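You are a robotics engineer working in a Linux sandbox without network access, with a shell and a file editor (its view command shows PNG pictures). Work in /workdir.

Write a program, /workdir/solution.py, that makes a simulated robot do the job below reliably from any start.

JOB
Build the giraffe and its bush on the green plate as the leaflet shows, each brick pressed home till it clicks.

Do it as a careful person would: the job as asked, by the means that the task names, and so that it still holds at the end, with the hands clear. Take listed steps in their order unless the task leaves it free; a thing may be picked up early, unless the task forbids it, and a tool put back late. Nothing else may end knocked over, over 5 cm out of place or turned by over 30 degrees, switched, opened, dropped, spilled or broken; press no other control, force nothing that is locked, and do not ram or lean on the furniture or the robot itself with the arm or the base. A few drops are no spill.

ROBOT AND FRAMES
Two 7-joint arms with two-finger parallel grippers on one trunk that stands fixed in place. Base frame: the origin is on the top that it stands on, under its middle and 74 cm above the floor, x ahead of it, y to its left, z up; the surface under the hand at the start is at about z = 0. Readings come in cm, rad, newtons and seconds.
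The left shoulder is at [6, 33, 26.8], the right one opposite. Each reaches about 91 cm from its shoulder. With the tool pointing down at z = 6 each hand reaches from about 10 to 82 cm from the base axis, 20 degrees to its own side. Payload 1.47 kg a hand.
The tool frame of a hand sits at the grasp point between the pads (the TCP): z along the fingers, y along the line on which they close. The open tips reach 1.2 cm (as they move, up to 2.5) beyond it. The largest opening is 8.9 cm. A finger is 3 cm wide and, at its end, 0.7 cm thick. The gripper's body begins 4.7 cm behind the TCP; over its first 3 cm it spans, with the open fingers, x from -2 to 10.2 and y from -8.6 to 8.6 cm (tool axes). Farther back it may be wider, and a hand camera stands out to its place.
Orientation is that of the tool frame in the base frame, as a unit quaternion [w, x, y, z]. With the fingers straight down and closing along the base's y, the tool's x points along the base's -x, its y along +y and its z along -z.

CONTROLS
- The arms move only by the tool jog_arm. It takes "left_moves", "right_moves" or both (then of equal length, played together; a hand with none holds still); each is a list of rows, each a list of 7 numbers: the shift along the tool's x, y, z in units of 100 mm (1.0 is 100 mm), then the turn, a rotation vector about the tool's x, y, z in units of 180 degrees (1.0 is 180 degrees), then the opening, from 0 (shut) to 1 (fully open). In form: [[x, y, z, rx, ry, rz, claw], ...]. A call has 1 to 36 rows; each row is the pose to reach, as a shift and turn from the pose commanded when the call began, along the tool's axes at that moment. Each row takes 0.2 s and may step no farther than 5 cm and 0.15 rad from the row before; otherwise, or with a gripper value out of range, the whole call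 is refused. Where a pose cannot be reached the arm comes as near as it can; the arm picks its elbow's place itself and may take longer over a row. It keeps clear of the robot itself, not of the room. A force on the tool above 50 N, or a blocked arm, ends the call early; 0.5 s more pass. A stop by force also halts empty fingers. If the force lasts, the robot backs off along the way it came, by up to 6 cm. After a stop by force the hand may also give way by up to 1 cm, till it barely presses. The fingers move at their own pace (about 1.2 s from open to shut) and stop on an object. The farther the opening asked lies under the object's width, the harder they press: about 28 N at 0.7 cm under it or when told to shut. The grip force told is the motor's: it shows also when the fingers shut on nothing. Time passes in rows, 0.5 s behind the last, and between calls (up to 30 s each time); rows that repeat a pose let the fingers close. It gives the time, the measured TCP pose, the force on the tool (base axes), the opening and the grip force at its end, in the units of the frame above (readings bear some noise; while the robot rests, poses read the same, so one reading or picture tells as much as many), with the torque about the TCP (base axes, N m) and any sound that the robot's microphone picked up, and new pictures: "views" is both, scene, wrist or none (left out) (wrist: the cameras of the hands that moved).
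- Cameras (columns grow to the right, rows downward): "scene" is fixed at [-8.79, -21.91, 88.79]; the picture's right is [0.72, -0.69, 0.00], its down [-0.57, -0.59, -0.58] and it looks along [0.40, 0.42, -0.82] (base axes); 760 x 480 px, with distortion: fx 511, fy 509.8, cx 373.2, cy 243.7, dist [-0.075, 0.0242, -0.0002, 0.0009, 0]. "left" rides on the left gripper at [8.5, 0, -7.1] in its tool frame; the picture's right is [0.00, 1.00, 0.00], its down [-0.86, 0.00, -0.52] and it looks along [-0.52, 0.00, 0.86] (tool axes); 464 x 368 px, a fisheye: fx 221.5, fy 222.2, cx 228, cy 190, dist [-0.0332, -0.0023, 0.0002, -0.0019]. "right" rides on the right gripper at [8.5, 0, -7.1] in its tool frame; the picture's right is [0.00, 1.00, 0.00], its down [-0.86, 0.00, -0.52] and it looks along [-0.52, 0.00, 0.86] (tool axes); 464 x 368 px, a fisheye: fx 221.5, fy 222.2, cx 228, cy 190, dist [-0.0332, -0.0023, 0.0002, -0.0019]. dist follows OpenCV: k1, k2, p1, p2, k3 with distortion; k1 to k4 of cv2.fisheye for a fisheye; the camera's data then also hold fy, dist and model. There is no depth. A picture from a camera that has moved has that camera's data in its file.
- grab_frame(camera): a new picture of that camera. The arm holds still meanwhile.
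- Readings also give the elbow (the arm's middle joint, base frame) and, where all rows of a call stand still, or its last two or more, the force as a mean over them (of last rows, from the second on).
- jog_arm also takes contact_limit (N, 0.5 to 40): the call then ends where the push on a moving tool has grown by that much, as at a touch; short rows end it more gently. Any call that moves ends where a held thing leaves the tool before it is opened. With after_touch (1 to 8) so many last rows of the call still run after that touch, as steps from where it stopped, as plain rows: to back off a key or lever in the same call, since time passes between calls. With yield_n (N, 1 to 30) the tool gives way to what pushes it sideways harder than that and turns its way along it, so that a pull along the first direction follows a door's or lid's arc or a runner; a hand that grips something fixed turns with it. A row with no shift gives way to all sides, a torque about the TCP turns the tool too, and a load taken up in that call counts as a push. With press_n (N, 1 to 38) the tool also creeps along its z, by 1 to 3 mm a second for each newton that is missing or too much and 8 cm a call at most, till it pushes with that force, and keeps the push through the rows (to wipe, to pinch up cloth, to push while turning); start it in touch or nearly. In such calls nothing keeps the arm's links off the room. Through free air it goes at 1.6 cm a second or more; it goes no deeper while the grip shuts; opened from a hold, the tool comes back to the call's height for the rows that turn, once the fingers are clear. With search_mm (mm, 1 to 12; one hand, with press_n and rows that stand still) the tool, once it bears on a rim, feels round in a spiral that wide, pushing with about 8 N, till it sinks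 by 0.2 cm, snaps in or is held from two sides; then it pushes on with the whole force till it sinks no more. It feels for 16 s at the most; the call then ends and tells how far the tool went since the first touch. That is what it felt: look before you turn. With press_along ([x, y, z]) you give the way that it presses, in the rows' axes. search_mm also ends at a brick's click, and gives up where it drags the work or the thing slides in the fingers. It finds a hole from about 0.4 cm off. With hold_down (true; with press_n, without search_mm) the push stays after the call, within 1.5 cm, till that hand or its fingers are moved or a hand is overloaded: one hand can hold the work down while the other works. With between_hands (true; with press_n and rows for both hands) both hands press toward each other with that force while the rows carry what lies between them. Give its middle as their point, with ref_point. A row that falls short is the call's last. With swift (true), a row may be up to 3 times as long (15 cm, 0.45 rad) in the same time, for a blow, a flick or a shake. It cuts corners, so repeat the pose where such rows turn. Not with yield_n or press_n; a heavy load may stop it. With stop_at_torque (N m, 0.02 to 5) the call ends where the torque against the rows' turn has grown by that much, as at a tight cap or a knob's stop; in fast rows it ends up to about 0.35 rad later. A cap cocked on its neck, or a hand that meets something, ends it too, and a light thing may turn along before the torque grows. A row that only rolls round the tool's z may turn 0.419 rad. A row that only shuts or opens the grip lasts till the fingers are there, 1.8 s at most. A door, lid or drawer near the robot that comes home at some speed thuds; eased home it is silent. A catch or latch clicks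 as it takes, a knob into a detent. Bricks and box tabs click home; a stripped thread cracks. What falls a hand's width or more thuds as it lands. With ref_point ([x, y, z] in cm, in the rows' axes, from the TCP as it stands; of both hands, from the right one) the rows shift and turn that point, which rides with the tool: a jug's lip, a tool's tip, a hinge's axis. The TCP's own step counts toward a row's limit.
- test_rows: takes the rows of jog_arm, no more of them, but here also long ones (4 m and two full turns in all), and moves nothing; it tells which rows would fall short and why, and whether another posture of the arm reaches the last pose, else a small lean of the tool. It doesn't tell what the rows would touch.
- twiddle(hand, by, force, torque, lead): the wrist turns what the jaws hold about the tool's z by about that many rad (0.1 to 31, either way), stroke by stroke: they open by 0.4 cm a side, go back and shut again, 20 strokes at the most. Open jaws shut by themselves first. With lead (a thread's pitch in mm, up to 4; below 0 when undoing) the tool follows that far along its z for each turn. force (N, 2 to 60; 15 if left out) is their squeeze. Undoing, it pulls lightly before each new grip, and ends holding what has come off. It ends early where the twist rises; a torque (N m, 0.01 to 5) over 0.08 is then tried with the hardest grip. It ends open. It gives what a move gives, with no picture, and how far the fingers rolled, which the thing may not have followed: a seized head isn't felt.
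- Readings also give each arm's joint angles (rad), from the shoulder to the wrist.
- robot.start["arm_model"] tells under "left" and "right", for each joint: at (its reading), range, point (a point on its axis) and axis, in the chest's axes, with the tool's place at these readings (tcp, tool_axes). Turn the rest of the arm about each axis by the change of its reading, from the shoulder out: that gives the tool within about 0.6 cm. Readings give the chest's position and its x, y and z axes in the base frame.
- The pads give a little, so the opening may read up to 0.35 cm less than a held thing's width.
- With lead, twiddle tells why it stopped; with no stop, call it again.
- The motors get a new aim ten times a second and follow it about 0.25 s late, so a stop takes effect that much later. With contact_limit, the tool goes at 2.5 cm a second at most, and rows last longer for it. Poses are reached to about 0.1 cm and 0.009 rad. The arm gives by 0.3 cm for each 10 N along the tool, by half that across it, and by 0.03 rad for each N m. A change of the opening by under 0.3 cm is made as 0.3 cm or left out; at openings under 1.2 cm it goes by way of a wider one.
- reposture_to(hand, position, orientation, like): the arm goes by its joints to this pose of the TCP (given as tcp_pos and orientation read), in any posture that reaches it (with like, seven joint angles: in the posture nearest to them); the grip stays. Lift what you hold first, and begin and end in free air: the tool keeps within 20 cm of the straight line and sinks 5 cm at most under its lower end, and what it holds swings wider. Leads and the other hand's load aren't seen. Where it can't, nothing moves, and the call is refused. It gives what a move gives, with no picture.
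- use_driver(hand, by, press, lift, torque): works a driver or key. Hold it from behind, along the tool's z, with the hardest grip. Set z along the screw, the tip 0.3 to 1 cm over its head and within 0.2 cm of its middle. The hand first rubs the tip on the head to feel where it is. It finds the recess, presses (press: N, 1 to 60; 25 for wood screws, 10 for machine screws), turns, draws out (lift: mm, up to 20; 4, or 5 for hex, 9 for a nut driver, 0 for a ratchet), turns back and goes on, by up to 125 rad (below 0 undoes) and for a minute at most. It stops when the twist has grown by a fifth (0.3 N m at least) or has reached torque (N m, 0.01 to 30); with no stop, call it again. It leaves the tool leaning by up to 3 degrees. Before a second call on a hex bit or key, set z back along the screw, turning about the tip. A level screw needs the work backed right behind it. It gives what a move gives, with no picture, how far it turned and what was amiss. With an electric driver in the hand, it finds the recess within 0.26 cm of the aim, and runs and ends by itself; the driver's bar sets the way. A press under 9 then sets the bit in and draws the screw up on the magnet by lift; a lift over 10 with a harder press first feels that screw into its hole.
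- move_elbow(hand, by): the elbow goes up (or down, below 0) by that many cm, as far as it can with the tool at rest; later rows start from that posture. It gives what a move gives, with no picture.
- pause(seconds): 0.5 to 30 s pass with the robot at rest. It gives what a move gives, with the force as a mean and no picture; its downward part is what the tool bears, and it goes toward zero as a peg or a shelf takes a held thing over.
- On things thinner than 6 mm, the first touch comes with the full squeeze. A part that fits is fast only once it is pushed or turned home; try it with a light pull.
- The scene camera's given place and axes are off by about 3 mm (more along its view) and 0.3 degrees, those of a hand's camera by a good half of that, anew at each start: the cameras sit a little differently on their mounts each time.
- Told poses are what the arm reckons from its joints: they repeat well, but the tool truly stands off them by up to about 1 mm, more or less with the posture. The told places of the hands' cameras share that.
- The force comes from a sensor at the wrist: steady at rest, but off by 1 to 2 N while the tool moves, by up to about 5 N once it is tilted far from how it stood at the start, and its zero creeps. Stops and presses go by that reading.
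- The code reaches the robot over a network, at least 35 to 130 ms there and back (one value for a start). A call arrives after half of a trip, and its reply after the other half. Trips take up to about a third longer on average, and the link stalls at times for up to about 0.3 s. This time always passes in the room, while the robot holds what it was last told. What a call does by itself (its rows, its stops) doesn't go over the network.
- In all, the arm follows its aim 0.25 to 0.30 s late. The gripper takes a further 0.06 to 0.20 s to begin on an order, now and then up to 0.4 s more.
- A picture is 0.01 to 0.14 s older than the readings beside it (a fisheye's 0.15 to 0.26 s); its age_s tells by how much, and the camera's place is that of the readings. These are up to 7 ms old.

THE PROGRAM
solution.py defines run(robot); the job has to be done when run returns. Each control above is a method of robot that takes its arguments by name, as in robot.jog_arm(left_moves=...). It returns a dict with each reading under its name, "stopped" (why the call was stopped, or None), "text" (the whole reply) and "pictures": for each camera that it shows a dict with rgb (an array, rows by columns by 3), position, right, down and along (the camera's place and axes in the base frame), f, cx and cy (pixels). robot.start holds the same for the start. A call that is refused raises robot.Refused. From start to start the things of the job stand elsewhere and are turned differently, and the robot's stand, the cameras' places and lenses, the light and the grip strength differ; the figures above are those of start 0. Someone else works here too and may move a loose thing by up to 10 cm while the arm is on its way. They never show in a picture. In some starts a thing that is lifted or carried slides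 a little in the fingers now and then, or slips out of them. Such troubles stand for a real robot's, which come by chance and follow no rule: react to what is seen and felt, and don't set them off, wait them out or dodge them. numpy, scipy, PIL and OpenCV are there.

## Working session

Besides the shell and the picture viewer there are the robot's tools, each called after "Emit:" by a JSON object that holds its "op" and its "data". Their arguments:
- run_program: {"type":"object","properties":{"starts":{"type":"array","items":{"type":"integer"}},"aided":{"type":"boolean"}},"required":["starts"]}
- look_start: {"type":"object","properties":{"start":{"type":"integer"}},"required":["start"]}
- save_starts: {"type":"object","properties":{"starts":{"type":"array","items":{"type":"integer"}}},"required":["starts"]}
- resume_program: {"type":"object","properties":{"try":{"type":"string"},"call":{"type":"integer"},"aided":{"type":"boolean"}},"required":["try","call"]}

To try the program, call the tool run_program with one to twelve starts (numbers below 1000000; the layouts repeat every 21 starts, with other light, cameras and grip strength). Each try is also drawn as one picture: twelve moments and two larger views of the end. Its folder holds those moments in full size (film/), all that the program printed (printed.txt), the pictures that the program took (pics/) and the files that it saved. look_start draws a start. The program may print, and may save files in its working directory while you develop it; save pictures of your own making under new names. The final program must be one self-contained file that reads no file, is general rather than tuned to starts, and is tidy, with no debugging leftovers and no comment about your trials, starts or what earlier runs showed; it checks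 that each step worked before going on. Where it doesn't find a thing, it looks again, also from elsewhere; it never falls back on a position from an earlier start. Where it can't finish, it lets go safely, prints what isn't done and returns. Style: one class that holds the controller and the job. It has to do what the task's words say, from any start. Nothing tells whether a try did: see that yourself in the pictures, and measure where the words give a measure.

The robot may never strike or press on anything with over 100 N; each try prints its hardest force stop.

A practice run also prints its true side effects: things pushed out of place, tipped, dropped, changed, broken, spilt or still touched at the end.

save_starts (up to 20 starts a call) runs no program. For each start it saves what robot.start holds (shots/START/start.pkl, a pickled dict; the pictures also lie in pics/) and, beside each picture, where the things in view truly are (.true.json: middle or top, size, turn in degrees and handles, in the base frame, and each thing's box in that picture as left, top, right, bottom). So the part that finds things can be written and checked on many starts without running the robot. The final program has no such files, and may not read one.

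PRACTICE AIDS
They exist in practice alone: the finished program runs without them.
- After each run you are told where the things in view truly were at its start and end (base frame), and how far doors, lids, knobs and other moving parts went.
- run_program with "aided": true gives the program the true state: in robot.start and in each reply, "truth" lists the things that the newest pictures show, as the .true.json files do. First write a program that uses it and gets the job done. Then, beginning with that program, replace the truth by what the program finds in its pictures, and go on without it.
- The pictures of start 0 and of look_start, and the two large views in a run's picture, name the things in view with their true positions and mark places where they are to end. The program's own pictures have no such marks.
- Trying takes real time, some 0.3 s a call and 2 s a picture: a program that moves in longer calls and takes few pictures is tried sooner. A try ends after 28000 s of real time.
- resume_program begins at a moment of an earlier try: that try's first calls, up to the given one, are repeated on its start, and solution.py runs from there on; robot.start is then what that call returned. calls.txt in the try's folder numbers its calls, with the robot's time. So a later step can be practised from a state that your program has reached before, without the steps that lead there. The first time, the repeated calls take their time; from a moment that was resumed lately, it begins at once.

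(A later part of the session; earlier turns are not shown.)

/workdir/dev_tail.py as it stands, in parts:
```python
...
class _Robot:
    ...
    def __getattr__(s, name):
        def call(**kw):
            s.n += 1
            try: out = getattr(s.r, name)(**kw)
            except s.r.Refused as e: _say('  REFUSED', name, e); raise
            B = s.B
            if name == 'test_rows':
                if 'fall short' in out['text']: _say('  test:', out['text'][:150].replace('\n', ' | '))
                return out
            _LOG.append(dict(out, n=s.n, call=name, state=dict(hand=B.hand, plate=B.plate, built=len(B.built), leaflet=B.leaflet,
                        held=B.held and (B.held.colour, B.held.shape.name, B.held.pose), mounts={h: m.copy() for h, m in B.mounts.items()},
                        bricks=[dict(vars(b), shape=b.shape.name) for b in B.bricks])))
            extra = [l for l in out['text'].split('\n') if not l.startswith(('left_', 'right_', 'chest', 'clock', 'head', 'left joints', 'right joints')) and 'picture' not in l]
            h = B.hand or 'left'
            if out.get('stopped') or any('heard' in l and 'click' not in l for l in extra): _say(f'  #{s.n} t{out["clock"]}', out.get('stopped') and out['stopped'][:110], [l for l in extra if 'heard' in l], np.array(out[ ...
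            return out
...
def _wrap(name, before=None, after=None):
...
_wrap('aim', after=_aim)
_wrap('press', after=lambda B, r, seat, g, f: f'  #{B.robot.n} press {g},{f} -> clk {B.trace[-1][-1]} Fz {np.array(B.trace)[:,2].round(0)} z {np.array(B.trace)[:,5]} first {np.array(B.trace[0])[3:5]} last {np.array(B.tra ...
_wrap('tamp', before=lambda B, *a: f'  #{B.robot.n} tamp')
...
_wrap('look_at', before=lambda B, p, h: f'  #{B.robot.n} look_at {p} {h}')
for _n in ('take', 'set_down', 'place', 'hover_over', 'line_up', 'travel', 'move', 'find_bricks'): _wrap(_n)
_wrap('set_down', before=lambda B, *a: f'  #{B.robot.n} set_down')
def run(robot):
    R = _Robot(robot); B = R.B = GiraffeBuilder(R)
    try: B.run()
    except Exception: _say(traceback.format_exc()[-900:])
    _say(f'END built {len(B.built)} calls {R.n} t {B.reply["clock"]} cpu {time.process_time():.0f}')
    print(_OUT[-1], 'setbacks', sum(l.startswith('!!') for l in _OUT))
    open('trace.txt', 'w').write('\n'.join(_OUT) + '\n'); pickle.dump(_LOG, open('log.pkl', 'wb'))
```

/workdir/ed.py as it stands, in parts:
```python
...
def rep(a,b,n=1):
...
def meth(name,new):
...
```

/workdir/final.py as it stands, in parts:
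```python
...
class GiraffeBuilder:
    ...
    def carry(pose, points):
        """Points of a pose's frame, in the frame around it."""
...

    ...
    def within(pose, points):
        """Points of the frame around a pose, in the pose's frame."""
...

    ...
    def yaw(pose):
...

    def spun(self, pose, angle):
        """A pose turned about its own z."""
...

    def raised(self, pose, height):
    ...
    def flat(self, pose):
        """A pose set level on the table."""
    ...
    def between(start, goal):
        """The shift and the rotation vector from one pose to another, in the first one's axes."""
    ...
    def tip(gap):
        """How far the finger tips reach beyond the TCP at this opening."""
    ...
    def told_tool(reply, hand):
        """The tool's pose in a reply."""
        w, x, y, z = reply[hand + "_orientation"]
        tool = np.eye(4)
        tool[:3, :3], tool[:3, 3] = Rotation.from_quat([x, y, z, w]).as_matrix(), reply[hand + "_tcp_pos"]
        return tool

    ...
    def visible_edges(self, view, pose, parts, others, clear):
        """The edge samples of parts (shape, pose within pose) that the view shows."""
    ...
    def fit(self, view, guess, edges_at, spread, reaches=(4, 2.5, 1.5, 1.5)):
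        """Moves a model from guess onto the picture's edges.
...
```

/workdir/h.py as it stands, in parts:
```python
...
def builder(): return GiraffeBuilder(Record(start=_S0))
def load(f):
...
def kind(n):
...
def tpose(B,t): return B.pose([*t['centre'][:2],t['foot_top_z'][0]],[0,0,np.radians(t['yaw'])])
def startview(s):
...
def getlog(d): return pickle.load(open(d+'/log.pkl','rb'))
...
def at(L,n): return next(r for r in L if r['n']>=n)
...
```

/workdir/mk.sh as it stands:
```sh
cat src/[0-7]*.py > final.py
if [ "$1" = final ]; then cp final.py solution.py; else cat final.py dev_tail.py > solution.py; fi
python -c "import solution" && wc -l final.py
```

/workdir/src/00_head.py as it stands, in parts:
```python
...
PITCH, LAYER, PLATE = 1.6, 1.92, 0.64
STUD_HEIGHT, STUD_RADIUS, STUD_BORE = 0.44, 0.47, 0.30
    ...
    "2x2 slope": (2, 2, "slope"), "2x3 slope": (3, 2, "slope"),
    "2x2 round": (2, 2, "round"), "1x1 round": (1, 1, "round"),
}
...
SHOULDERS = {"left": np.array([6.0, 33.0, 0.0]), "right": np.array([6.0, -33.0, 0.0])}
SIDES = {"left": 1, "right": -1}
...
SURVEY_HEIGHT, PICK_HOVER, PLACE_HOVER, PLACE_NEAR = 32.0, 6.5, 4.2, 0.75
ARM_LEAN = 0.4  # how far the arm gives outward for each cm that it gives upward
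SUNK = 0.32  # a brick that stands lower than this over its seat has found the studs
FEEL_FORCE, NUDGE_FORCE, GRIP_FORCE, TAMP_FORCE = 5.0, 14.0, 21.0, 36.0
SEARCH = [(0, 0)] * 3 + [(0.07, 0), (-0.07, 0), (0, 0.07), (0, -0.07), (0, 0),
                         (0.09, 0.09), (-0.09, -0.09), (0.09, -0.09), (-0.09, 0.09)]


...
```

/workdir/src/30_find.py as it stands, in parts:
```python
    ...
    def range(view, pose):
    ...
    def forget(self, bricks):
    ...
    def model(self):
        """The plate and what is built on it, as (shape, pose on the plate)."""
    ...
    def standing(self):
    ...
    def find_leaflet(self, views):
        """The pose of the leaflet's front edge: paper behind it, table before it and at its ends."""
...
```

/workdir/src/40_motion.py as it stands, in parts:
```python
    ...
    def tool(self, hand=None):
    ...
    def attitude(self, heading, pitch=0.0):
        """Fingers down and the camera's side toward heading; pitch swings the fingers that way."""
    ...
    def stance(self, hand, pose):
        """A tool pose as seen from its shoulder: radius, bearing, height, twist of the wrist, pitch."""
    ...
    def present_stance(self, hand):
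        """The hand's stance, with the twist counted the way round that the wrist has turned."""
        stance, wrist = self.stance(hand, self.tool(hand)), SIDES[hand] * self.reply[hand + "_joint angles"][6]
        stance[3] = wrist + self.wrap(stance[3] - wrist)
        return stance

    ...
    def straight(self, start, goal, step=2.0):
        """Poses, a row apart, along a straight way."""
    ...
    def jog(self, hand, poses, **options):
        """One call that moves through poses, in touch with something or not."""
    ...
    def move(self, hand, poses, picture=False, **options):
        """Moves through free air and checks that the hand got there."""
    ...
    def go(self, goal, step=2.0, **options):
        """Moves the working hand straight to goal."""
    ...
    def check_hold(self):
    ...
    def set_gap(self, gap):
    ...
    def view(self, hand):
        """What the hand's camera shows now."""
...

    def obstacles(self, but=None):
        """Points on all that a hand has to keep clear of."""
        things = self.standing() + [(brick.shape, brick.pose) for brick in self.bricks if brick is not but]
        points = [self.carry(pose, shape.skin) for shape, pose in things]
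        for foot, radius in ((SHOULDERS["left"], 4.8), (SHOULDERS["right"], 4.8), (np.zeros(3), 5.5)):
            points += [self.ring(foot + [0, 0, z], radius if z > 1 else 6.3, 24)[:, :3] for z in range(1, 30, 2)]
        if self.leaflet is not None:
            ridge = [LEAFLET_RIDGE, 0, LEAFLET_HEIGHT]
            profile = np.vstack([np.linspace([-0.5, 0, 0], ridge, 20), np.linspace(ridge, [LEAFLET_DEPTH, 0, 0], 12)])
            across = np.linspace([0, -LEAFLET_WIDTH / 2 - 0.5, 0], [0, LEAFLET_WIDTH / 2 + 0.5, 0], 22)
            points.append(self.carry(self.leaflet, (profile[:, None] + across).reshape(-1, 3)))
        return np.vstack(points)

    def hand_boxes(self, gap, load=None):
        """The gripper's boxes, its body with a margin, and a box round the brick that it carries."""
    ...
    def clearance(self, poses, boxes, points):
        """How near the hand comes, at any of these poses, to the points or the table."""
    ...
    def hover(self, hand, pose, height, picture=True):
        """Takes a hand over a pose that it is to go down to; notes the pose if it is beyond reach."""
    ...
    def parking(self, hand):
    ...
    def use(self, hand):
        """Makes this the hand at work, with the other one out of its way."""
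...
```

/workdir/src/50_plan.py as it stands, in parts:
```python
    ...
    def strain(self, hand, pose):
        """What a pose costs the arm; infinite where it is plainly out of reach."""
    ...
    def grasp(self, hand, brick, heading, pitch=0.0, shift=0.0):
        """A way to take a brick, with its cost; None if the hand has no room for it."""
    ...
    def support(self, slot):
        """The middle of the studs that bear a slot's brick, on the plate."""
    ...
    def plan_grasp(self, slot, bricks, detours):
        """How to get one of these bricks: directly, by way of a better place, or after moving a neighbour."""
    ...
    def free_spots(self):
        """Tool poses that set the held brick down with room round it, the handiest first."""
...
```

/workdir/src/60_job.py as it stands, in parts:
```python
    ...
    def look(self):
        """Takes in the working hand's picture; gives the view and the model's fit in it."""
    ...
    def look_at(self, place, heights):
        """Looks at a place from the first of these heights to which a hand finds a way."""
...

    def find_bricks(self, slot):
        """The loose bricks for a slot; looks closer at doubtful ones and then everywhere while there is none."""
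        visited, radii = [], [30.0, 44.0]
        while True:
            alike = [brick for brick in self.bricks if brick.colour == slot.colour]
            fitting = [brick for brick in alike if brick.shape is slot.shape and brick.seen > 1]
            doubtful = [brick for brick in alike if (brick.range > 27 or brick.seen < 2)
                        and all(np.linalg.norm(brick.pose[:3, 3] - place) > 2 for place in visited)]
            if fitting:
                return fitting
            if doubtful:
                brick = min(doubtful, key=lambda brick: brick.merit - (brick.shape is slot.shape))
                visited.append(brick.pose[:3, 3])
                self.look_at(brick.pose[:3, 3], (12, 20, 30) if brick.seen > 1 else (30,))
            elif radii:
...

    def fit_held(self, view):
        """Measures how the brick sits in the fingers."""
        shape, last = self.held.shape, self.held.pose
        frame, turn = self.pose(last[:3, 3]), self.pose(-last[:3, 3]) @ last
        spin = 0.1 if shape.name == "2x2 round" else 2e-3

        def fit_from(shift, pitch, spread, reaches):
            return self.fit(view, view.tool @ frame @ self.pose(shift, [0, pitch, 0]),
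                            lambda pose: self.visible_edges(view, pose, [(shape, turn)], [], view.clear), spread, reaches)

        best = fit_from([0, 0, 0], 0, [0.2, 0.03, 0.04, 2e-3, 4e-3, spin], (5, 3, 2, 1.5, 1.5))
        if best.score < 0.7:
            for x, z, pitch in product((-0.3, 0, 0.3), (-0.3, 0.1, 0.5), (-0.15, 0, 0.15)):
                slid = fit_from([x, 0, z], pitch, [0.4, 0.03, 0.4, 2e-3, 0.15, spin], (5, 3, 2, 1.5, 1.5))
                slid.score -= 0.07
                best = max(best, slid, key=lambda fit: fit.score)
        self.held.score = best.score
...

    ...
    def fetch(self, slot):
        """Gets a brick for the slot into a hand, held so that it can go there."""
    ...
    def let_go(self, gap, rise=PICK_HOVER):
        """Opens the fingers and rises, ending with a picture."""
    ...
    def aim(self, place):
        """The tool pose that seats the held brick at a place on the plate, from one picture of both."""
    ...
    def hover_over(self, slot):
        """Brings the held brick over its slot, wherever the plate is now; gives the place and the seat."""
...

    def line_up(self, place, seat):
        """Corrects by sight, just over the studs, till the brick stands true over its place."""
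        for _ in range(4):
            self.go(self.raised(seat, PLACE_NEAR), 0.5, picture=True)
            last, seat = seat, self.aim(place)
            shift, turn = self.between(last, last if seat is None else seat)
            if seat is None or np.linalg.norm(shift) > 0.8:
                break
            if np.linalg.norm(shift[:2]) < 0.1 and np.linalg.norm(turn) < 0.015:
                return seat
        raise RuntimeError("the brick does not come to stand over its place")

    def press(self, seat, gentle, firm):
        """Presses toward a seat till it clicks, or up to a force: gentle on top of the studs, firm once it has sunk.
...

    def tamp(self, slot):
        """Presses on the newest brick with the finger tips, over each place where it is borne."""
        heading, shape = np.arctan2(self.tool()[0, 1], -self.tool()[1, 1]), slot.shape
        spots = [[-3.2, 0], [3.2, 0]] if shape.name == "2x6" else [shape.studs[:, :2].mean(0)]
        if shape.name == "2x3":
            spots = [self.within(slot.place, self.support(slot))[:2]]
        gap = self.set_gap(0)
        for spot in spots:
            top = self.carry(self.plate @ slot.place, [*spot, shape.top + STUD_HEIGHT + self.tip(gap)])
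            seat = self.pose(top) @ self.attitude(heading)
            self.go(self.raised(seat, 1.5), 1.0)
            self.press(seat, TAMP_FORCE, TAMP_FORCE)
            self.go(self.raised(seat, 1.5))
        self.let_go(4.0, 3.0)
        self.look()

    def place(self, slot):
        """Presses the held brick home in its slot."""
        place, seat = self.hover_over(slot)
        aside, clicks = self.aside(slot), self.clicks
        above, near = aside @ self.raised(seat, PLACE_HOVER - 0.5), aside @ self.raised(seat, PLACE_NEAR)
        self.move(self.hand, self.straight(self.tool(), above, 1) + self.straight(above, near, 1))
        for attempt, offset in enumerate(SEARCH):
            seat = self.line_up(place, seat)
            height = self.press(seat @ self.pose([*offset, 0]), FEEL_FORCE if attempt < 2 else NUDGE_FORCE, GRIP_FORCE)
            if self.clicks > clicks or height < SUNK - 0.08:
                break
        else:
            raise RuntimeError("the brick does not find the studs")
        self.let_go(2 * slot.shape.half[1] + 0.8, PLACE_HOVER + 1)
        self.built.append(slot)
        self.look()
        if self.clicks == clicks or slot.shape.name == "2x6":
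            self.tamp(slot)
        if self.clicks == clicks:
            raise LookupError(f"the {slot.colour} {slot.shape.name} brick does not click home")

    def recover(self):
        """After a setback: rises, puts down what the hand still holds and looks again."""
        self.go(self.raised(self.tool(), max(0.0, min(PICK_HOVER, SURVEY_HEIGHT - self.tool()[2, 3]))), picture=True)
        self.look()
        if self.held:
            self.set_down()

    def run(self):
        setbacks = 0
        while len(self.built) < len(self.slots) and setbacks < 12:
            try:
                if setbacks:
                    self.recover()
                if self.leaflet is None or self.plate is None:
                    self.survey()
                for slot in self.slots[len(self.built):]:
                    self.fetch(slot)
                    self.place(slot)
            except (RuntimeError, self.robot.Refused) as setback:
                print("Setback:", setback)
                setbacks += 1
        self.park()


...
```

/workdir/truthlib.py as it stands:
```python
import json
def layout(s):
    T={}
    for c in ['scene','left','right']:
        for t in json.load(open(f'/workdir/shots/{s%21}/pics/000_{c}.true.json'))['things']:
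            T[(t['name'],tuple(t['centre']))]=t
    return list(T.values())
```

View /workdir/v/a.png

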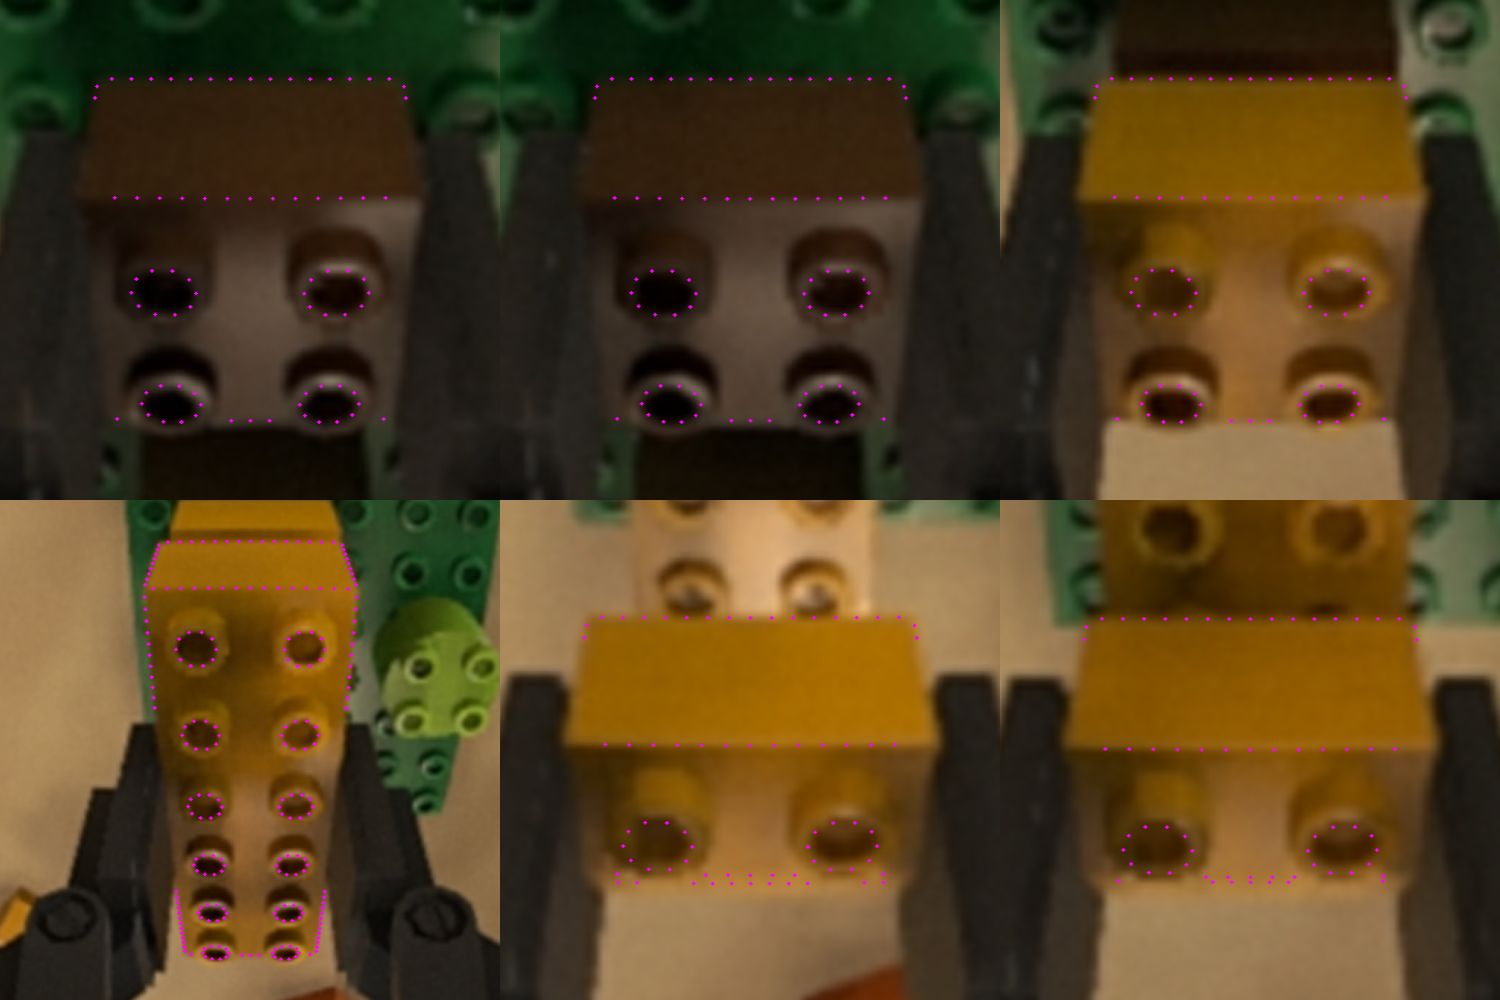

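```bash
cd /workdir && stat -c '%y %n' runs/015_start5/trace.txt runs/015_start12/trace.txt runs/015_start5/pics/000* runs/015_start12/pics/000* | head; du -sh runs; df -h . | tail -1; python - <<'E'
from h import *
L=getlog('runs/015_start12')
for r in L:
    if r['n'] in (98,100,101,102,103,104,105,106,107,163,165,166,167,168,169,231,233,234,235,236) or 204<r['n']<214: print(r['n'],r['clock'],r['call'],r['left_tcp_pos'],r['left_force'],r['left_wrist_torque'],r['left_finger_gap'],r['left_gripper_force'],[l for l in r['text'].split('\n') if 'heard' in l])
for n in (212,215,216,217,218,219):
  r=at(L,n)
  if r.get('truth'): print(r['n'],[t for t in r['truth'] if 'six' in t['name']])
E
rm -rf runs/015_start5/pics runs/015_start5/log.pkl
```

```text
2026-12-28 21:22:29.509423999 +0000 runs/015_start5/trace.txt
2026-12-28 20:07:36.319367302 +0000 runs/015_start12/trace.txt
1970-01-01 00:00:00.000000000 +0000 runs/015_start5/pics/000_left.json
1970-01-01 00:00:00.000000000 +0000 runs/015_start5/pics/000_left.png
1970-01-01 00:00:00.000000000 +0000 runs/015_start5/pics/000_right.json
1970-01-01 00:00:00.000000000 +0000 runs/015_start5/pics/000_right.png
1970-01-01 00:00:00.000000000 +0000 runs/015_start5/pics/000_scene.json
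1970-01-01 00:00:00.000000000 +0000 runs/015_start5/pics/000_scene.png
1970-01-01 00:00:00.000000000 +0000 runs/015_start12/pics/000_left.json
1970-01-01 00:00:00.000000000 +0000 runs/015_start12/pics/000_left.png
530M	runs
/dev/vda        252G  2.5G   79G   4% /
98 161.1 jog_arm [28.05, 11.58, 7.92] [0.1, -0.6, 0.1] [0.09, 0.02, 0.0] 3.17 28.2 []
100 164.1 jog_arm [28.09, 11.65, 4.48] [0.1, -0.4, 0.3] [0.06, 0.01, 0.0] 3.17 27.8 []
101 166.0 jog_arm [28.19, 11.56, 4.15] [-0.9, 1.7, 9.2] [0.06, 0.17, -0.03] 3.17 28.3 []
102 166.8 jog_arm [28.16, 11.58, 4.11] [0.2, -0.4, -0.4] [0.05, 0.01, 0.0] 3.17 27.8 []
103 168.1 jog_arm [28.03, 11.64, 4.43] [0.0, 0.0, -0.5] [0.01, 0.02, 0.0] 3.17 27.6 []
104 169.7 jog_arm [28.03, 11.99, 4.4] [0.2, -0.6, -0.1] [0.08, 0.02, 0.0] 3.17 27.7 []
105 171.3 jog_arm [28.01, 12.29, 4.38] [0.2, -0.3, -0.3] [0.06, 0.03, 0.0] 3.17 27.7 []
106 172.9 jog_arm [27.97, 12.65, 4.37] [0.3, -0.6, -0.5] [0.09, 0.05, -0.01] 3.17 28.2 []
107 175.2 jog_arm [27.96, 12.64, 10.94] [0.2, -0.4, -0.1] [0.06, 0.03, -0.01] 3.17 27.6 []
163 250.0 jog_arm [25.68, 18.2, 9.79] [0.5, -0.5, 0.1] [0.08, 0.07, -0.01] 3.17 27.8 []
165 252.8 jog_arm [25.72, 18.12, 6.35] [0.5, -0.3, 0.2] [0.05, 0.07, 0.0] 3.17 27.9 []
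166 254.3 jog_arm [25.64, 18.06, 6.33] [0.6, -0.6, 0.2] [0.09, 0.09, 0.01] 3.17 27.8 []
167 256.1 jog_arm [25.66, 18.08, 5.95] [-1.5, 0.3, 8.5] [0.14, 0.13, 0.0] 3.17 28.0 []
168 257.0 jog_arm [25.65, 18.08, 5.95] [0.7, -1.0, 0.7] [0.08, 0.09, 0.01] 3.17 27.7 []
169 258.2 jog_arm [25.62, 18.12, 6.27] [0.4, -0.7, -0.5] [0.13, 0.07, 0.0] 3.17 27.7 []
205 303.1 jog_arm [21.04, -14.83, 5.47] [0.8, -0.7, 0.4] [0.11, 0.11, 0.01] 4.64 0.0 []
206 304.7 jog_arm [21.07, -14.93, 3.14] [0.7, -0.7, 0.2] [0.11, 0.1, 0.0] 4.64 0.0 []
207 306.4 jog_arm [21.06, -14.92, 3.13] [0.5, -0.8, 0.4] [0.1, 0.06, 0.0] 3.17 27.9 []
208 307.8 jog_arm [21.1, -14.88, 9.68] [0.3, -0.6, 0.1] [0.1, 0.04, 0.0] 3.17 27.7 []
209 308.8 move_elbow [21.1, -14.89, 9.64] [0.5, -0.7, 0.0] [0.11, 0.07, 0.0] 3.17 28.1 []
211 310.6 jog_arm [26.99, -1.47, 11.72] [0.2, -0.7, 0.0] [0.13, 0.02, 0.0] 0.0 19.8 []
212 312.5 jog_arm [27.05, -1.42, 18.24] [0.2, -0.8, 0.1] [0.13, 0.03, 0.0] 0.0 23.0 []
213 313.8 move_elbow [27.05, -1.42, 18.24] [0.4, -0.9, 0.0] [0.14, 0.05, 0.0] 0.0 22.7 []
231 334.1 jog_arm [27.11, 15.43, 11.73] [0.2, -0.6, -0.2] [0.09, 0.03, 0.0] 3.17 28.0 []
233 337.0 jog_arm [27.12, 15.2, 8.37] [0.5, -0.5, 0.1] [0.08, 0.06, 0.0] 3.17 28.6 []
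234 338.7 jog_arm [27.07, 15.11, 7.93] [-1.5, 1.0, 7.7] [0.22, 0.14, 0.02] 3.17 27.9 []
235 339.6 jog_arm [27.07, 15.11, 7.93] [0.6, -0.7, 0.5] [0.12, 0.1, 0.0] 3.17 27.5 []
236 340.8 jog_arm [27.03, 15.13, 8.32] [0.2, -0.9, -0.8] [0.14, 0.01, -0.01] 3.17 27.7 []
212 [{'name': 'yellow two-by-six brick', 'centre': [24.8, -7.8, 1.2], 'size': [9.6, 3.2, 2.3], 'yaw': -40.0, 'tilt': 0, 'foot_top_z': [0.0, 2.3]}]
215 [{'name': 'yellow two-by-six brick', 'centre': [24.8, -7.8, 1.2], 'size': [9.6, 3.2, 2.3], 'yaw': -40.0, 'tilt': 0, 'foot_top_z': [0.0, 2.3]}]
216 [{'name': 'yellow two-by-six brick', 'centre': [24.8, -7.8, 1.2], 'size': [9.6, 3.2, 2.3], 'yaw': -40.0, 'tilt': 0, 'foot_top_z': [0.0, 2.3]}]
218 [{'name': 'yellow two-by-six brick', 'centre': [24.8, -7.8, 1.2], 'size': [9.6, 3.2, 2.3], 'yaw': -40.0, 'tilt': 0, 'foot_top_z': [0.0, 2.3]}]
218 [{'name': 'yellow two-by-six brick', 'centre': [24.8, -7.8, 1.2], 'size': [9.6, 3.2, 2.3], 'yaw': -40.0, 'tilt': 0, 'foot_top_z': [0.0, 2.3]}]
219 [{'name': 'yellow two-by-six brick', 'centre': [24.8, -7.8, 1.2], 'size': [9.6, 3.2, 2.3], 'yaw': -40.0, 'tilt': 0, 'foot_top_z': [0.0, 2.3]}]
```

```bash
cd /workdir && cat > p2.py <<'E'
from ed import *
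rep('''SUNK = 0.32  # a brick that stands lower than this over its seat has found the studs
FEEL_FORCE, NUDGE_FORCE, GRIP_FORCE, TAMP_FORCE = 5.0, 14.0, 21.0, 36.0
SEARCH = [(0, 0)] * 3 + [(0.07, 0), (-0.07, 0), (0, 0.07), (0, -0.07), (0, 0),
                         (0.09, 0.09), (-0.09, -0.09), (0.09, -0.09), (-0.09, 0.09)]
''','''ON_STUDS = 0.37  # how high over its seat the tool stays while it presses a brick on top of the studs
DRAG_FORCE, HELD_FORCE, TAMP_FORCE = 6.0, 19.0, 35.0
SEARCH = [(0, 0), (0, 0), (0.07, 0), (-0.07, 0), (0, 0.07), (0, -0.07)]
''')
meth('fit_held','''
    def fit_held(self, view):
        """Measures where between the pads the brick sits; its depth in them is known better from the grasp."""
        shape, last = self.held.shape, self.held.pose
        frame, turn = self.pose(last[:3, 3]), self.pose(-last[:3, 3]) @ last
        spread = [0.2, 0.03, 2e-3, 1e-3, 1e-3, 0.1 if shape.name == "2x2 round" else 1e-3]
        fits = [self.fit(view, view.tool @ frame @ self.pose([shift, 0, 0]),
                         lambda pose: self.visible_edges(view, pose, [(shape, turn)], [], view.clear),
                         spread, (4, 2.5, 1.5, 1.5)) for shift in (0, -0.35, 0.35)]
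        fits[0].score += 0.08
        best = max(fits, key=lambda fit: fit.score)
        self.held.score = best.score
        self.held.pose = np.linalg.inv(view.tool) @ best.pose @ turn
        if best.score < 0.35 or abs(self.held.pose[0, 3] - last[0, 3]) > 0.25:
            raise RuntimeError("the brick has slid in the fingers")
''')
meth('line_up','''
    def line_up(self, place, seat):
        """Corrects by sight, just over the studs, till the brick stands true over its place."""
        for _ in range(4):
            self.go(self.raised(seat, PLACE_NEAR), 0.5, picture=True)
            last, seat = seat, self.aim(place)
            shift, turn = self.between(last, last if seat is None else seat)
            if seat is None or np.linalg.norm(shift) > 0.8:
                break
            if np.linalg.norm(shift[:2]) < 0.15 and np.linalg.norm(turn) < 0.015:
                return seat
        raise RuntimeError("the brick does not come to stand over its place")
''')
meth('press','''
    def press(self, seat, most):
        """Presses toward a seat till it clicks or the force is at its most; gives the heights that were felt.

        The arm gives outward under the push, so each step leans inward and also
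        yields to the sideways force that is left. At the end the push is taken off.
        """
        hand, clicks, rest, heights = self.hand, self.clicks, np.array(self.reply[self.hand + "_force"]), []
        inward = np.r_[(SHOULDERS[hand] - seat[:3, 3])[:2] / self.stance(hand, seat)[0], 0]
        self.jog(hand, [self.raised(seat, height) for height in (0.7, 0.55, 0.4, 0.25, 0.15)])
        self.trace = []
        for _ in range(14):
            force, off = self.reply[hand + "_force"] - rest, (self.tool() - seat)[:3, 3]
            heights += [off[2]] * int(force[2] > 3)
            self.trace.append((*force, *off, self.clicks - clicks))
            if self.clicks > clicks or force[2] > most or off[2] < -0.6:
                break
            depth = 0.25 if force[2] < most - 5 else 0.12
            step = np.r_[0.012 * force[:2] - 0.6 * off[:2], -depth] + ARM_LEAN * depth * inward * (force[2] > 1)
            self.jog(hand, self.straight(self.aims[hand], self.pose(step) @ self.aims[hand], 0.14))
        self.jog(hand, self.straight(self.aims[hand], self.tool(), 0.5))
        return heights or [off[2]]
''')
meth('tamp','''
    def tamp(self, slot):
        """Lets go of a brick on its place and presses it with the finger tips, over each of its supports.

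        If it does not click, it was not on the studs and is taken up again.
        """
        held, grip, clicks, gap = self.held, self.tool(), self.clicks, 2 * slot.shape.half[1] + 0.8
        self.let_go(gap, 3.0)
        spots = [slot.shape.studs.mean(0) if slot.shape.form == "slope" else self.within(slot.place, self.support(slot))]
        if slot.shape.name == "2x6":
            spots = [[0, 0], [-2 * PITCH, 0], [2 * PITCH, 0]]
        reach = self.tip(self.set_gap(0))
        for spot in spots * 2:
            if self.clicks == clicks:
                seat = grip.copy()
                seat[:3, 3] = self.carry(self.plate @ slot.place, [*spot[:2], LAYER + STUD_HEIGHT + reach])
                self.go(self.raised(seat, 1.0), 1.0)
                self.press(seat, TAMP_FORCE)
                self.go(self.raised(seat, 1.0))
        self.set_gap(gap)
        if self.clicks == clicks:
            self.go(self.raised(grip, 3.0))
            self.go(grip, 0.5, contact_limit=8)
            self.set_gap(0)
            self.held = held
            self.check_hold()
''')
meth('place','''
    def place(self, slot):
        """Presses the held brick home in its slot."""
        place, seat = self.hover_over(slot)
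        aside, clicks, rest = self.aside(slot), self.clicks, self.reply[self.hand + "_force"][2]
        above, near = aside @ self.raised(seat, PLACE_HOVER - 0.5), aside @ self.raised(seat, PLACE_NEAR)
        self.move(self.hand, self.straight(self.tool(), above, 1) + self.straight(above, near, 0.5), contact_limit=6)
        if self.reply[self.hand + "_force"][2] > rest + 2:
            raise RuntimeError("the brick meets something over its place")
        for offset in SEARCH:
            seat = self.line_up(place, seat)
            heights = self.press(seat @ self.pose([*offset, 0]), HELD_FORCE)
            if self.clicks == clicks and (len(slot.shape.studs) > 6 or slot.shape.name == "2x3 slope"
                                          or heights[-1] < heights[0] - 0.15):
                self.tamp(slot)
            if self.clicks > clicks:
                self.built.append(slot)
                self.let_go(2 * slot.shape.half[1] + 0.8, PLACE_HOVER + 1)
                self.look()
                return
            lower = np.clip(heights[-1] - ON_STUDS, -0.3, 0.3)
            if abs(lower) > 0.08:
                self.held.pose = self.pose([-0.6 * lower, 0, lower]) @ self.held.pose
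                seat = seat @ self.pose([0.6 * lower, 0, -lower])
        raise RuntimeError("the brick does not find the studs")

    def is_workable(self, plate, margin):
        """Whether one hand or the other can bring every brick that is left to its slot on a plate at that pose."""
        points, boxes = self.obstacles(plate=plate), self.hand_boxes(4.0)
        for slot in self.slots[len(self.built):]:
            place, twins = plate @ slot.place, max(2, slot.shape.twins)
            seats = [self.pose(place[:3, 3] + [0, 0, 3.1]) @ self.attitude(self.yaw(place) + turn * 2 * np.pi / twins)
                     for turn in range(twins)]
            if not any(self.strain(hand, seat) < 5 and self.stance(hand, seat)[0] > 21.7 + margin
                       and self.clearance([seat], boxes, points) > 0.3 for hand in SIDES for seat in seats):
                return False
        return True

    def plate_shifts(self):
        """Shifts of the plate, the shortest first, over free table to where it can be built on."""
        points, half = self.within(self.plate, self.obstacles(plate=None)), self.shapes["plate"].half
        points, outline = points[points[:, 2] < 3, :2], cv2.convexHull(np.float32(self.table))

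        def room(shift):
            return np.linalg.norm(np.maximum(np.abs(points - shift @ self.plate[:2, :2]) - half, 0), axis=1).min()

        shifts = sorted(map(np.array, product(np.arange(-15.0, 15.1, 1.5), repeat=2)), key=np.linalg.norm)
        for need, shift in product((1.5, 0.3), shifts[1:]):
            if (cv2.pointPolygonTest(outline, tuple(self.plate[:2, 3] + shift), True) > 0 and room(shift) > need
                    and all(room(share * shift) > 0.1 for share in (0.2, 0.4, 0.6, 0.8))
                    and self.is_workable(self.pose([*shift, 0]) @ self.plate, 1.3)):
                yield self.pose([*shift, 0])

    def drag_poses(self, shift):
        """Hands and tool poses with the shut finger tips on the plate's free studs, the handiest first."""
        points, boxes, found = self.obstacles(), self.hand_boxes(0.0), []
        spots = self.carry(self.plate, [[x, y, PLATE + STUD_HEIGHT] for x in (-4.8, -2.4, 0, 2.4, 4.8) for y in (-3.2, 0, 3.2)])
        points, moved = points[np.abs(points[:, 2] - PLATE / 2 - 0.25) > 0.6], self.obstacles(plate=shift @ self.plate)
        for hand, spot, twist, pitch in product(SIDES, spots, (0, 1.0, -1.0), (0, -0.3, -0.55)):
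            pose = self.pose(spot + [0, 0, 1.5 * abs(np.sin(pitch))])
            pose = pose @ self.attitude(self.stance(hand, pose)[1] + twist, pitch) @ self.pose([0, 0, -self.tip(0)])
            cost = max(self.strain(hand, pose), self.strain(hand, shift @ pose)) + 22 * (hand != self.hand)
            if cost < np.inf and min(self.clearance([self.raised(pose, 0.5)], boxes, points),
                                     self.clearance([self.raised(shift @ pose, 0.5)], boxes, moved)) > 0.3:
                found.append((cost + 4 * abs(pitch) + 0.3 * self.range(Record(eye=self.plate), self.pose(spot)), hand, pose))
        return [(hand, pose) for _, hand, pose in sorted(found, key=lambda entry: entry[0])]

    def shift_plate(self):
        """Slides the plate, with the finger tips pressed on it, to where the hands can build on it."""
        shift = next(self.plate_shifts(), None)
        for hand, pose in [] if shift is None else self.drag_poses(shift)[:4]:
            self.use(hand)
            self.gaps[hand], plate = 0.0, self.plate
            if self.hover(hand, pose, PICK_HOVER):
                self.look_for_model()
                if np.abs(self.plate - plate).max() < 0.8:
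                    self.go(self.raised(pose, 0.5), 1.0, contact_limit=6)
                    way = [self.tool()] * 5 + self.straight(self.tool(), shift @ self.tool(), 0.7)
                    self.jog(hand, way, press_n=DRAG_FORCE, press_along=[*map(float, -self.tool()[2, :3])])
                    self.aims[hand], self.plate = self.tool(), shift @ self.plate
                    self.let_go(4.0)
                    self.look_for_model()
                return
''')
rep('''    def obstacles(self, but=None):
        """Points on all that a hand has to keep clear of."""
        things = self.standing() + [(brick.shape, brick.pose) for brick in self.bricks if brick is not but]
        points = [self.carry(pose, shape.skin) for shape, pose in things]
''','''    def obstacles(self, but=None, plate=False):
        """Points on all that a hand has to keep clear of; with plate, the model stands there, or nowhere."""
        plate = self.plate if plate is False else plate
        things = [] if plate is None else [(shape, plate @ place) for shape, place in self.model()]
        things += [(brick.shape, brick.pose) for brick in self.bricks if brick is not but]
        points = [self.carry(pose, shape.skin) for shape, pose in things]
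''')
rep('''    def find_bricks(self, slot):''','''    def look_for_model(self):
        """Finds the model in the hand's picture or, failing that, from high above."""
        if self.look()[1] is None and self.look_at(self.plate[:3, 3], (SURVEY_HEIGHT,))[1] is None:
            self.leaflet = None
            raise RuntimeError("the plate is not where it was")

    def find_bricks(self, slot):''')
rep('''                for slot in self.slots[len(self.built):]:
                    self.fetch(slot)
''','''                for slot in self.slots[len(self.built):]:
                    for _ in range(2):
                        if not self.is_workable(self.plate, 0.0):
                            self.shift_plate()
                    self.fetch(slot)
''')
E
python p2.py && sh mk.sh && cat > t9.py <<'E'
from h import *
import sys
def setup(s):
    B=builder(); T=layout(s)
    for t in T:
        c,k=kind(t['name'])
        if k=='plate': B.plate=tpose(B,t)
        else: B.bricks.append(Record(colour=c,shape=B.shapes[k],pose=tpose(B,t),seen=2,merit=2,range=17,clock=0))
    B.table=np.vstack([b.pose[:2,3] for b in B.bricks]+[B.carry(B.plate,B.shapes['plate'].corners)[:,:2]])
    B.leaflet=LEAF[s]
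    B.plate=max(B.plate,B.spun(B.plate,np.pi),key=lambda p:min(np.linalg.norm(B.carry(p,[3.2,1.6,0])-q) for q in SHOULDERS.values()))
    B.hand=min(SIDES,key=lambda h:np.linalg.norm(B.plate[:3,3]-SHOULDERS[h]))
    return B
import os
if not os.path.exists('leaf.pkl'):
    LEAF={}
    for s in range(21):
        B,v=startview(s); LEAF[s]=B.find_leaflet([v]); print(s,None if LEAF[s] is None else (LEAF[s][:2,3],np.degrees(B.yaw(LEAF[s]))))
    pickle.dump(LEAF,open('leaf.pkl','wb'))
LEAF=pickle.load(open('leaf.pkl','rb'))
if __name__=='__main__':
  for s in range(21):
    B=setup(s); t0=time.time(); w=B.is_workable(B.plate,0); w2=B.is_workable(B.spun(B.plate,np.pi),0)
    sh=None if w else next(B.plate_shifts(),None); D=[] if sh is None else B.drag_poses(sh)
    print(s,B.plate[:2,3],w,w2,None if sh is None else sh[:2,3],len(D),D and (D[0][0],B.stance(*D[0]).round(1)),round(time.time()-t0,1))
E
python t9.py
```

```text
1287 final.py
0 (array([58.5, 50.5]), np.float64(-40.0))
1 (array([46.,  6.]), np.float64(4.0))
2 (array([49. , 13.5]), np.float64(0.0))
3 (array([47.5, 23. ]), np.float64(4.0))
4 (array([44. , 22.5]), np.float64(-4.0))
5 (array([46., 20.]), np.float64(-6.000000000000001))
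6 (array([49. ,  9.5]), np.float64(2.0))
7 (array([50. , 11.5]), np.float64(-2.0))
8 (array([51. , 47.5]), np.float64(-36.0))
9 (array([41., 19.]), np.float64(-2.0))
10 (array([ 42.5, -20.5]), np.float64(-4.0))
11 (array([48.5, 11.5]), np.float64(2.0))
12 (array([53.5, 50. ]), np.float64(-38.0))
13 (array([47.5, 16.5]), np.float64(0.0))
14 (array([48.5, 22.5]), np.float64(4.0))
15 (array([44.5, 16. ]), np.float64(-2.0))
16 (array([47.5, 19. ]), np.float64(6.000000000000001))
17 (array([53., 48.]), np.float64(-38.0))
18 (array([43. , 13.5]), np.float64(0.0))
19 (array([ 43., -27.]), np.float64(4.0))
20 (array([41.5,  7.5]), np.float64(8.0))
0 [26.1 19.9] False False None 0 [] 1.0
1 [25.8 13.6] False False None 0 [] 1.6
2 [27.7 13.6] False False None 0 [] 1.0
3 [27.6 20.7] False False None 0 [] 0.8
4 [25.2 13.5] False False None 0 [] 1.3
5 [25.5 16.5] False False None 0 [] 0.8
6 [26.6 14.9] False False None 0 [] 1.2
7 [26.2 11. ] False False None 0 [] 1.6
8 [25.9 21.3] False False None 0 [] 0.8
9 [29.  17.2] False False None 0 [] 0.8
10 [ 20.6 -17.7] False False None 0 [] 1.0
11 [31.7 16. ] False False None 0 [] 1.4
12 [25.1 14.1] False False None 0 [] 0.9
13 [33.8 15. ] False False None 0 [] 1.4
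14 [31.8 16.9] False False None 0 [] 1.4
15 [27.3 21. ] False False None 0 [] 1.3
16 [30.9 13.8] False False None 0 [] 1.1
17 [21.3 20. ] False False None 0 [] 0.9
18 [27.1 16.2] False False None 0 [] 0.9
19 [ 22.9 -21. ] False False None 0 [] 0.8
20 [29.4 20.5] False False None 0 [] 1.3
```

```bash
cd /workdir && cat > p3.py <<'E'
from ed import *
rep('''    def obstacles(self, but=None, plate=False):
        """Points on all that a hand has to keep clear of; with plate, the model stands there, or nowhere."""
        plate = self.plate if plate is False else plate
        things = [] if plate is None else [(shape, plate @ place) for shape, place in self.model()]
        things += [(brick.shape, brick.pose) for brick in self.bricks if brick is not but]
''','''    def obstacles(self, but=None, model=True):
        """Points on all that a hand has to keep clear of."""
        things = self.standing() * model + [(brick.shape, brick.pose) for brick in self.bricks if brick is not but]
''')
rep('self.obstacles(plate=plate), self.hand_boxes(4.0)','self.obstacles(model=False), self.hand_boxes(4.0)')
rep('self.obstacles(plate=None)','self.obstacles(model=False)')
rep('''        points, moved = points[np.abs(points[:, 2] - PLATE / 2 - 0.25) > 0.6], self.obstacles(plate=shift @ self.plate)
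''','''        others = self.obstacles(model=False)
''')
rep('boxes, moved)) > 0.3','boxes, others)) > 0.3')
rep('''0.3 * self.range(Record(eye=self.plate), self.pose(spot))''','''0.3 * np.linalg.norm(spot - self.plate[:3, 3])''')
E
python p3.py && sh mk.sh && python - <<'E'
from h import *
B=builder(); L=pickle.load(open('leaf.pkl','rb'))
L[0]=B.pose([45,20,0]); L[8]=B.pose([43,22,0]); L[12]=B.pose([43,15.5,0]); L[17]=B.pose([41,20,0]); pickle.dump(L,open('leaf.pkl','wb'))
E
python t9.py
```

```text
1285 final.py
0 [26.1 19.9] True True None 0 [] 0.0
1 [25.8 13.6] True True None 0 [] 0.0
2 [27.7 13.6] True True None 0 [] 0.0
3 [27.6 20.7] True True None 0 [] 0.0
4 [25.2 13.5] True True None 0 [] 0.0
5 [25.5 16.5] True True None 0 [] 0.0
6 [26.6 14.9] True True None 0 [] 0.0
7 [26.2 11. ] True True None 0 [] 0.0
8 [25.9 21.3] True True None 0 [] 0.0
9 [29.  17.2] True True None 0 [] 0.0
10 [ 20.6 -17.7] False False [1.5 0. ] 198 ('right', array([22.4,  0.9,  3.5,  0. ,  0. ])) 0.2
11 [31.7 16. ] True True None 0 [] 0.0
12 [25.1 14.1] True True None 0 [] 0.0
13 [33.8 15. ] True True None 0 [] 0.0
14 [31.8 16.9] True True None 0 [] 0.0
15 [27.3 21. ] True True None 0 [] 0.0
16 [30.9 13.8] True True None 0 [] 0.0
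17 [21.3 20. ] False False [ 1.5 -1.5] 167 ('left', array([22.8, -0.8,  3.5,  0. ,  0. ])) 0.2
18 [27.1 16.2] True True None 0 [] 0.0
19 [ 22.9 -21. ] False False [0.  1.5] 175 ('right', array([22.9,  0.6,  3.5,  0. ,  0. ])) 0.2
20 [29.4 20.5] True True None 0 [] 0.0
```

```bash
cd /workdir && cat > p4.py <<'E'
from ed import *
rep('''            if not any(self.strain(hand, seat) < 5 and self.stance(hand, seat)[0] > 21.7 + margin
                       and self.clearance([seat], boxes, points) > 0.3 for hand in SIDES for seat in seats):
                return False
''','''            if min(self.stance(hand, place)[0] for hand in SIDES) < 21.7 + margin or not any(
                    self.strain(hand, seat) < 5 and self.clearance([seat], boxes, points) > 0.3
                    for hand, seat in product(SIDES, seats)):
                return False
''')
E
python p4.py && sh mk.sh && python t9.py | grep False; cat > t10.py <<'E'
from t9 import *
import copy
def sim(s,seed,pert):
    B=setup(s); rng=np.random.default_rng(seed); log=[]
    hull=cv2.convexHull(np.float32(B.table))
    n=0
    while n<2:
        p=rng.uniform([5,-40],[45,60]); pts=B.obstacles()
        if cv2.pointPolygonTest(hull,tuple(p),True)>-2 and np.linalg.norm(pts[:,:2]-p,axis=1).min()>3.0 and np.linalg.norm(p-B.plate[:2,3])>11:
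            B.bricks.append(Record(colour='brown',shape=B.shapes['1x1 round'],pose=B.pose([*p,0]),seen=2,merit=2,range=17,clock=0)); n+=1
    if pert:
        pts=B.obstacles(model=False)
        for _ in range(200):
            a=rng.uniform(0,7); P=B.pose([*(rng.uniform(6,10)*np.array([np.cos(a),np.sin(a)])),0])@B.plate
            if np.linalg.norm(np.maximum(np.abs(B.within(P,pts[pts[:,2]<3])[:,:2])-B.shapes['plate'].half,0),axis=1).min()>1: B.plate=P; break
    def put(hand,pose):
        B.hand=hand; x,y,z,w=Rotation.from_matrix(pose[:3,:3]).as_quat()
        B.reply={**B.reply,hand+'_tcp_pos':pose[:3,3],hand+'_orientation':[w,x,y,z],hand+'_joint angles':[0]*6+[SIDES[hand]*B.stance(hand,pose)[3]],hand+'_finger_gap':3.2}
    for h in sorted(SIDES,key=lambda h:h==B.hand): put(h,B.parking(h))
    for i,slot in enumerate(B.slots):
        if not B.is_workable(B.plate,0):
            sh=next(B.plate_shifts(),None); D=[] if sh is None else B.drag_poses(sh)
            if not D: log.append(f'{i}:NOSHIFT{B.plate[:2,3].round(0)}' if sh is None else f'{i}:NODRAG')
            else: B.plate=sh@B.plate; log.append(f'{i}:shift{np.linalg.norm(sh[:2,3]):.1f}p{B.stance(*D[0])[4]:.1f}')
        det=0
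        while True:
            g=B.plan_grasp(slot,[b for b in B.bricks if b.colour==slot.colour and b.shape is slot.shape],det)
            if g is None or det>4: return log+[f'{i}:DEAD{det}',[b.pose[:2,3].round(0) for b in B.bricks if b.colour==slot.colour and b.shape is slot.shape]]
            if g.hand!=B.hand: log.append(f'{i}:{g.hand}')
            B.forget([g.brick]); put(g.hand,g.pose); B.held=Record(colour=g.brick.colour,shape=g.brick.shape,pose=g.hold)
            if g.seat is not None: put(g.hand,g.seat); B.built.append(slot); B.held=None; break
            spots=list(islice(B.free_spots(),40)); spot=next(chain(filter(B.is_handy,spots),spots),None)
            if spot is None: return log+[f'{i}:NOSPOT']
            B.bricks.append(Record(colour=g.brick.colour,shape=g.brick.shape,pose=B.flat(spot@g.hold),seen=2,merit=2,range=17,clock=0)); put(g.hand,spot); B.held=None; det+=1; log.append(f'{i}:R')
    return log
if __name__=='__main__':
  pert=int(sys.argv[1])
  for s in range(21):
    t0=time.time(); print(s,*sim(s,s+100*pert,pert),f'{time.time()-t0:.0f}s',flush=True)
E
(python t10.py 0 > o0.txt &  python t10.py 1 > o1.txt; wait); cut -c1-230 o0.txt o1.txt
```

```text
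1286 final.py
0 [26.1 19.9] False False [3. 0.] 207 ('left', array([24. , -0.6,  3.5,  0. ,  0. ])) 0.2
8 [25.9 21.3] False False [3. 0.] 185 ('left', array([23.1, -0.5,  3.5,  0. ,  0. ])) 0.2
10 [ 20.6 -17.7] False False [6. 0.] 179 ('right', array([22.4,  0.9,  3.5,  0. ,  0. ])) 0.3
15 [27.3 21. ] True False None 0 [] 0.0
17 [21.3 20. ] False False [ 7.5 -1.5] 125 ('left', array([22.8, -0.8,  3.5,  0. ,  0. ])) 0.3
19 [ 22.9 -21. ] False False [3. 3.] 164 ('right', array([22.9,  0.6,  3.5,  0. ,  0. ])) 0.2
0 0:shift3.0p0.0 2:R 6:R 9:R 15:R 16:R 3s
1 2:R 9:R 12:R 4s
2 2:R 9:R 11:R 12:R 15:R 16:R 3s
3 9:R 12:R 16:R 3s
4 0:R 2:R 9:R 10:R 12:R 4s
5 0:R 2:R 9:R 12:R 14:R 14:right 16:left 3s
6 2:R 9:R 12:R 3s
7 2:R 9:R 11:R 12:R 2s
8 0:shift3.0p0.0 0:R 2:R 9:R 12:R 16:R 4s
9 0:R 2:R 9:R 12:R 13:right 13:R 16:left 16:R 3s
10 0:shift6.0p0.0 2:R 9:R 11:R 13:R 5s
11 2:R 9:R 12:R 3s
12 0:R 2:R 9:R 12:R 13:R 16:R 4s
13 2:R 9:R 4s
14 9:R 12:R 3s
15 0:R 2:R 12:R 16:R 3s
16 2:R 8:R 9:R 11:R 12:R 3s
17 0:shift6.7p0.0 0:R 2:R 6:R 9:DEAD0 [array([38., 38.])] 2s
18 0:R 2:R 9:R 14:R 3s
19 0:shift4.2p0.0 2:R 5:R 11:R 13:R 16:R 4s
20 0:R 1:R 2:R 9:R 11:R 12:R 4s
0 2:R 6:R 9:R 16:R 3s
1 2:R 9:R 12:R 3s
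2 2:R 9:R 11:R 12:R 16:R 3s
3 0:shift5.4p0.0 9:R 12:R 14:R 16:R 3s
4 0:shift6.2p0.0 0:R 2:R 9:R 10:R 12:R 3s
5 0:shift3.4p0.0 0:R 2:R 9:R 12:R 15:R 16:DEAD0 [array([19., 28.])] 2s
6 2:R 9:R 12:R 16:R 3s
7 2:R 9:R 11:R 12:R 16:R 3s
8 0:R 2:R 9:R 12:R 14:R 4s
9 0:shift4.2p0.0 0:R 2:R 9:R 12:R 13:right 13:R 4s
10 0:NOSHIFT[ 22. -27.] 1:shift13.6p-0.3 2:R 9:R 11:R 13:R 5s
11 2:R 9:R 12:R 16:R 3s
12 0:R 2:R 9:R 12:R 13:R 15:R 16:R 3s
13 2:R 9:R 16:R 3s
14 9:R 12:R 15:R 16:R 3s
15 0:shift6.4p0.0 0:R 2:R 12:R 4s
16 2:R 8:R 9:R 11:R 12:R 4s
17 0:R 2:R 6:R 9:DEAD0 [array([38., 38.])] 1s
18 0:shift6.4p0.0 0:R 2:R 9:R 14:R 4s
19 0:shift8.7p-0.3 2:R 5:R 11:R 13:R 16:R 4s
20 0:R 1:R 2:R 9:R 11:R 12:R 16:R 4s
```

```bash
cd /workdir && python - <<'E'
s=open('dev_tail.py').read()
s=s.replace("""            s.n += 1
""","""            s.n += 1
            if s.B.reply['clock'] > 1300 or sum(l.startswith('!!') for l in _OUT) > 6: raise SystemError('dev cap')
""")
i=s.index("_wrap('press'"); j=s.index("\n",i)
s=s[:i]+"""_wrap('press', after=lambda B, r, seat, f: f'  #{B.robot.n} press {f} -> clk {B.trace[-1][-1]} Fz {np.array(B.trace)[:,2].round(0)} z {np.array(B.trace)[:,5]} first {np.array(B.trace[0])[3:5]} last {np.array(B.trace[-1])[3:5]} lat {np.hypot(*np.array(B.trace)[:,:2].T).max():.1f}')
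_wrap('shift_plate', before=lambda B: f'  #{B.robot.n} shift_plate from {B.plate[:2,3]} {np.degrees(B.yaw(B.plate)):.0f} by {next(B.plate_shifts(), np.eye(4))[:2,3]}', after=lambda B, r: f'  #{B.robot.n} shifted to {B.plate[:2,3]} {np.degrees(B.yaw(B.plate)):.0f}')"""+s[j:]
s=s.replace("'move', 'find_bricks')","'move', 'find_bricks', 'fit_held', 'jog', 'look_for_model')").replace("format_exc()[-900:]","format_exc()[-400:]")
open('dev_tail.py','w').write(s)
E
sh mk.sh
```

```text
1286 final.py
```

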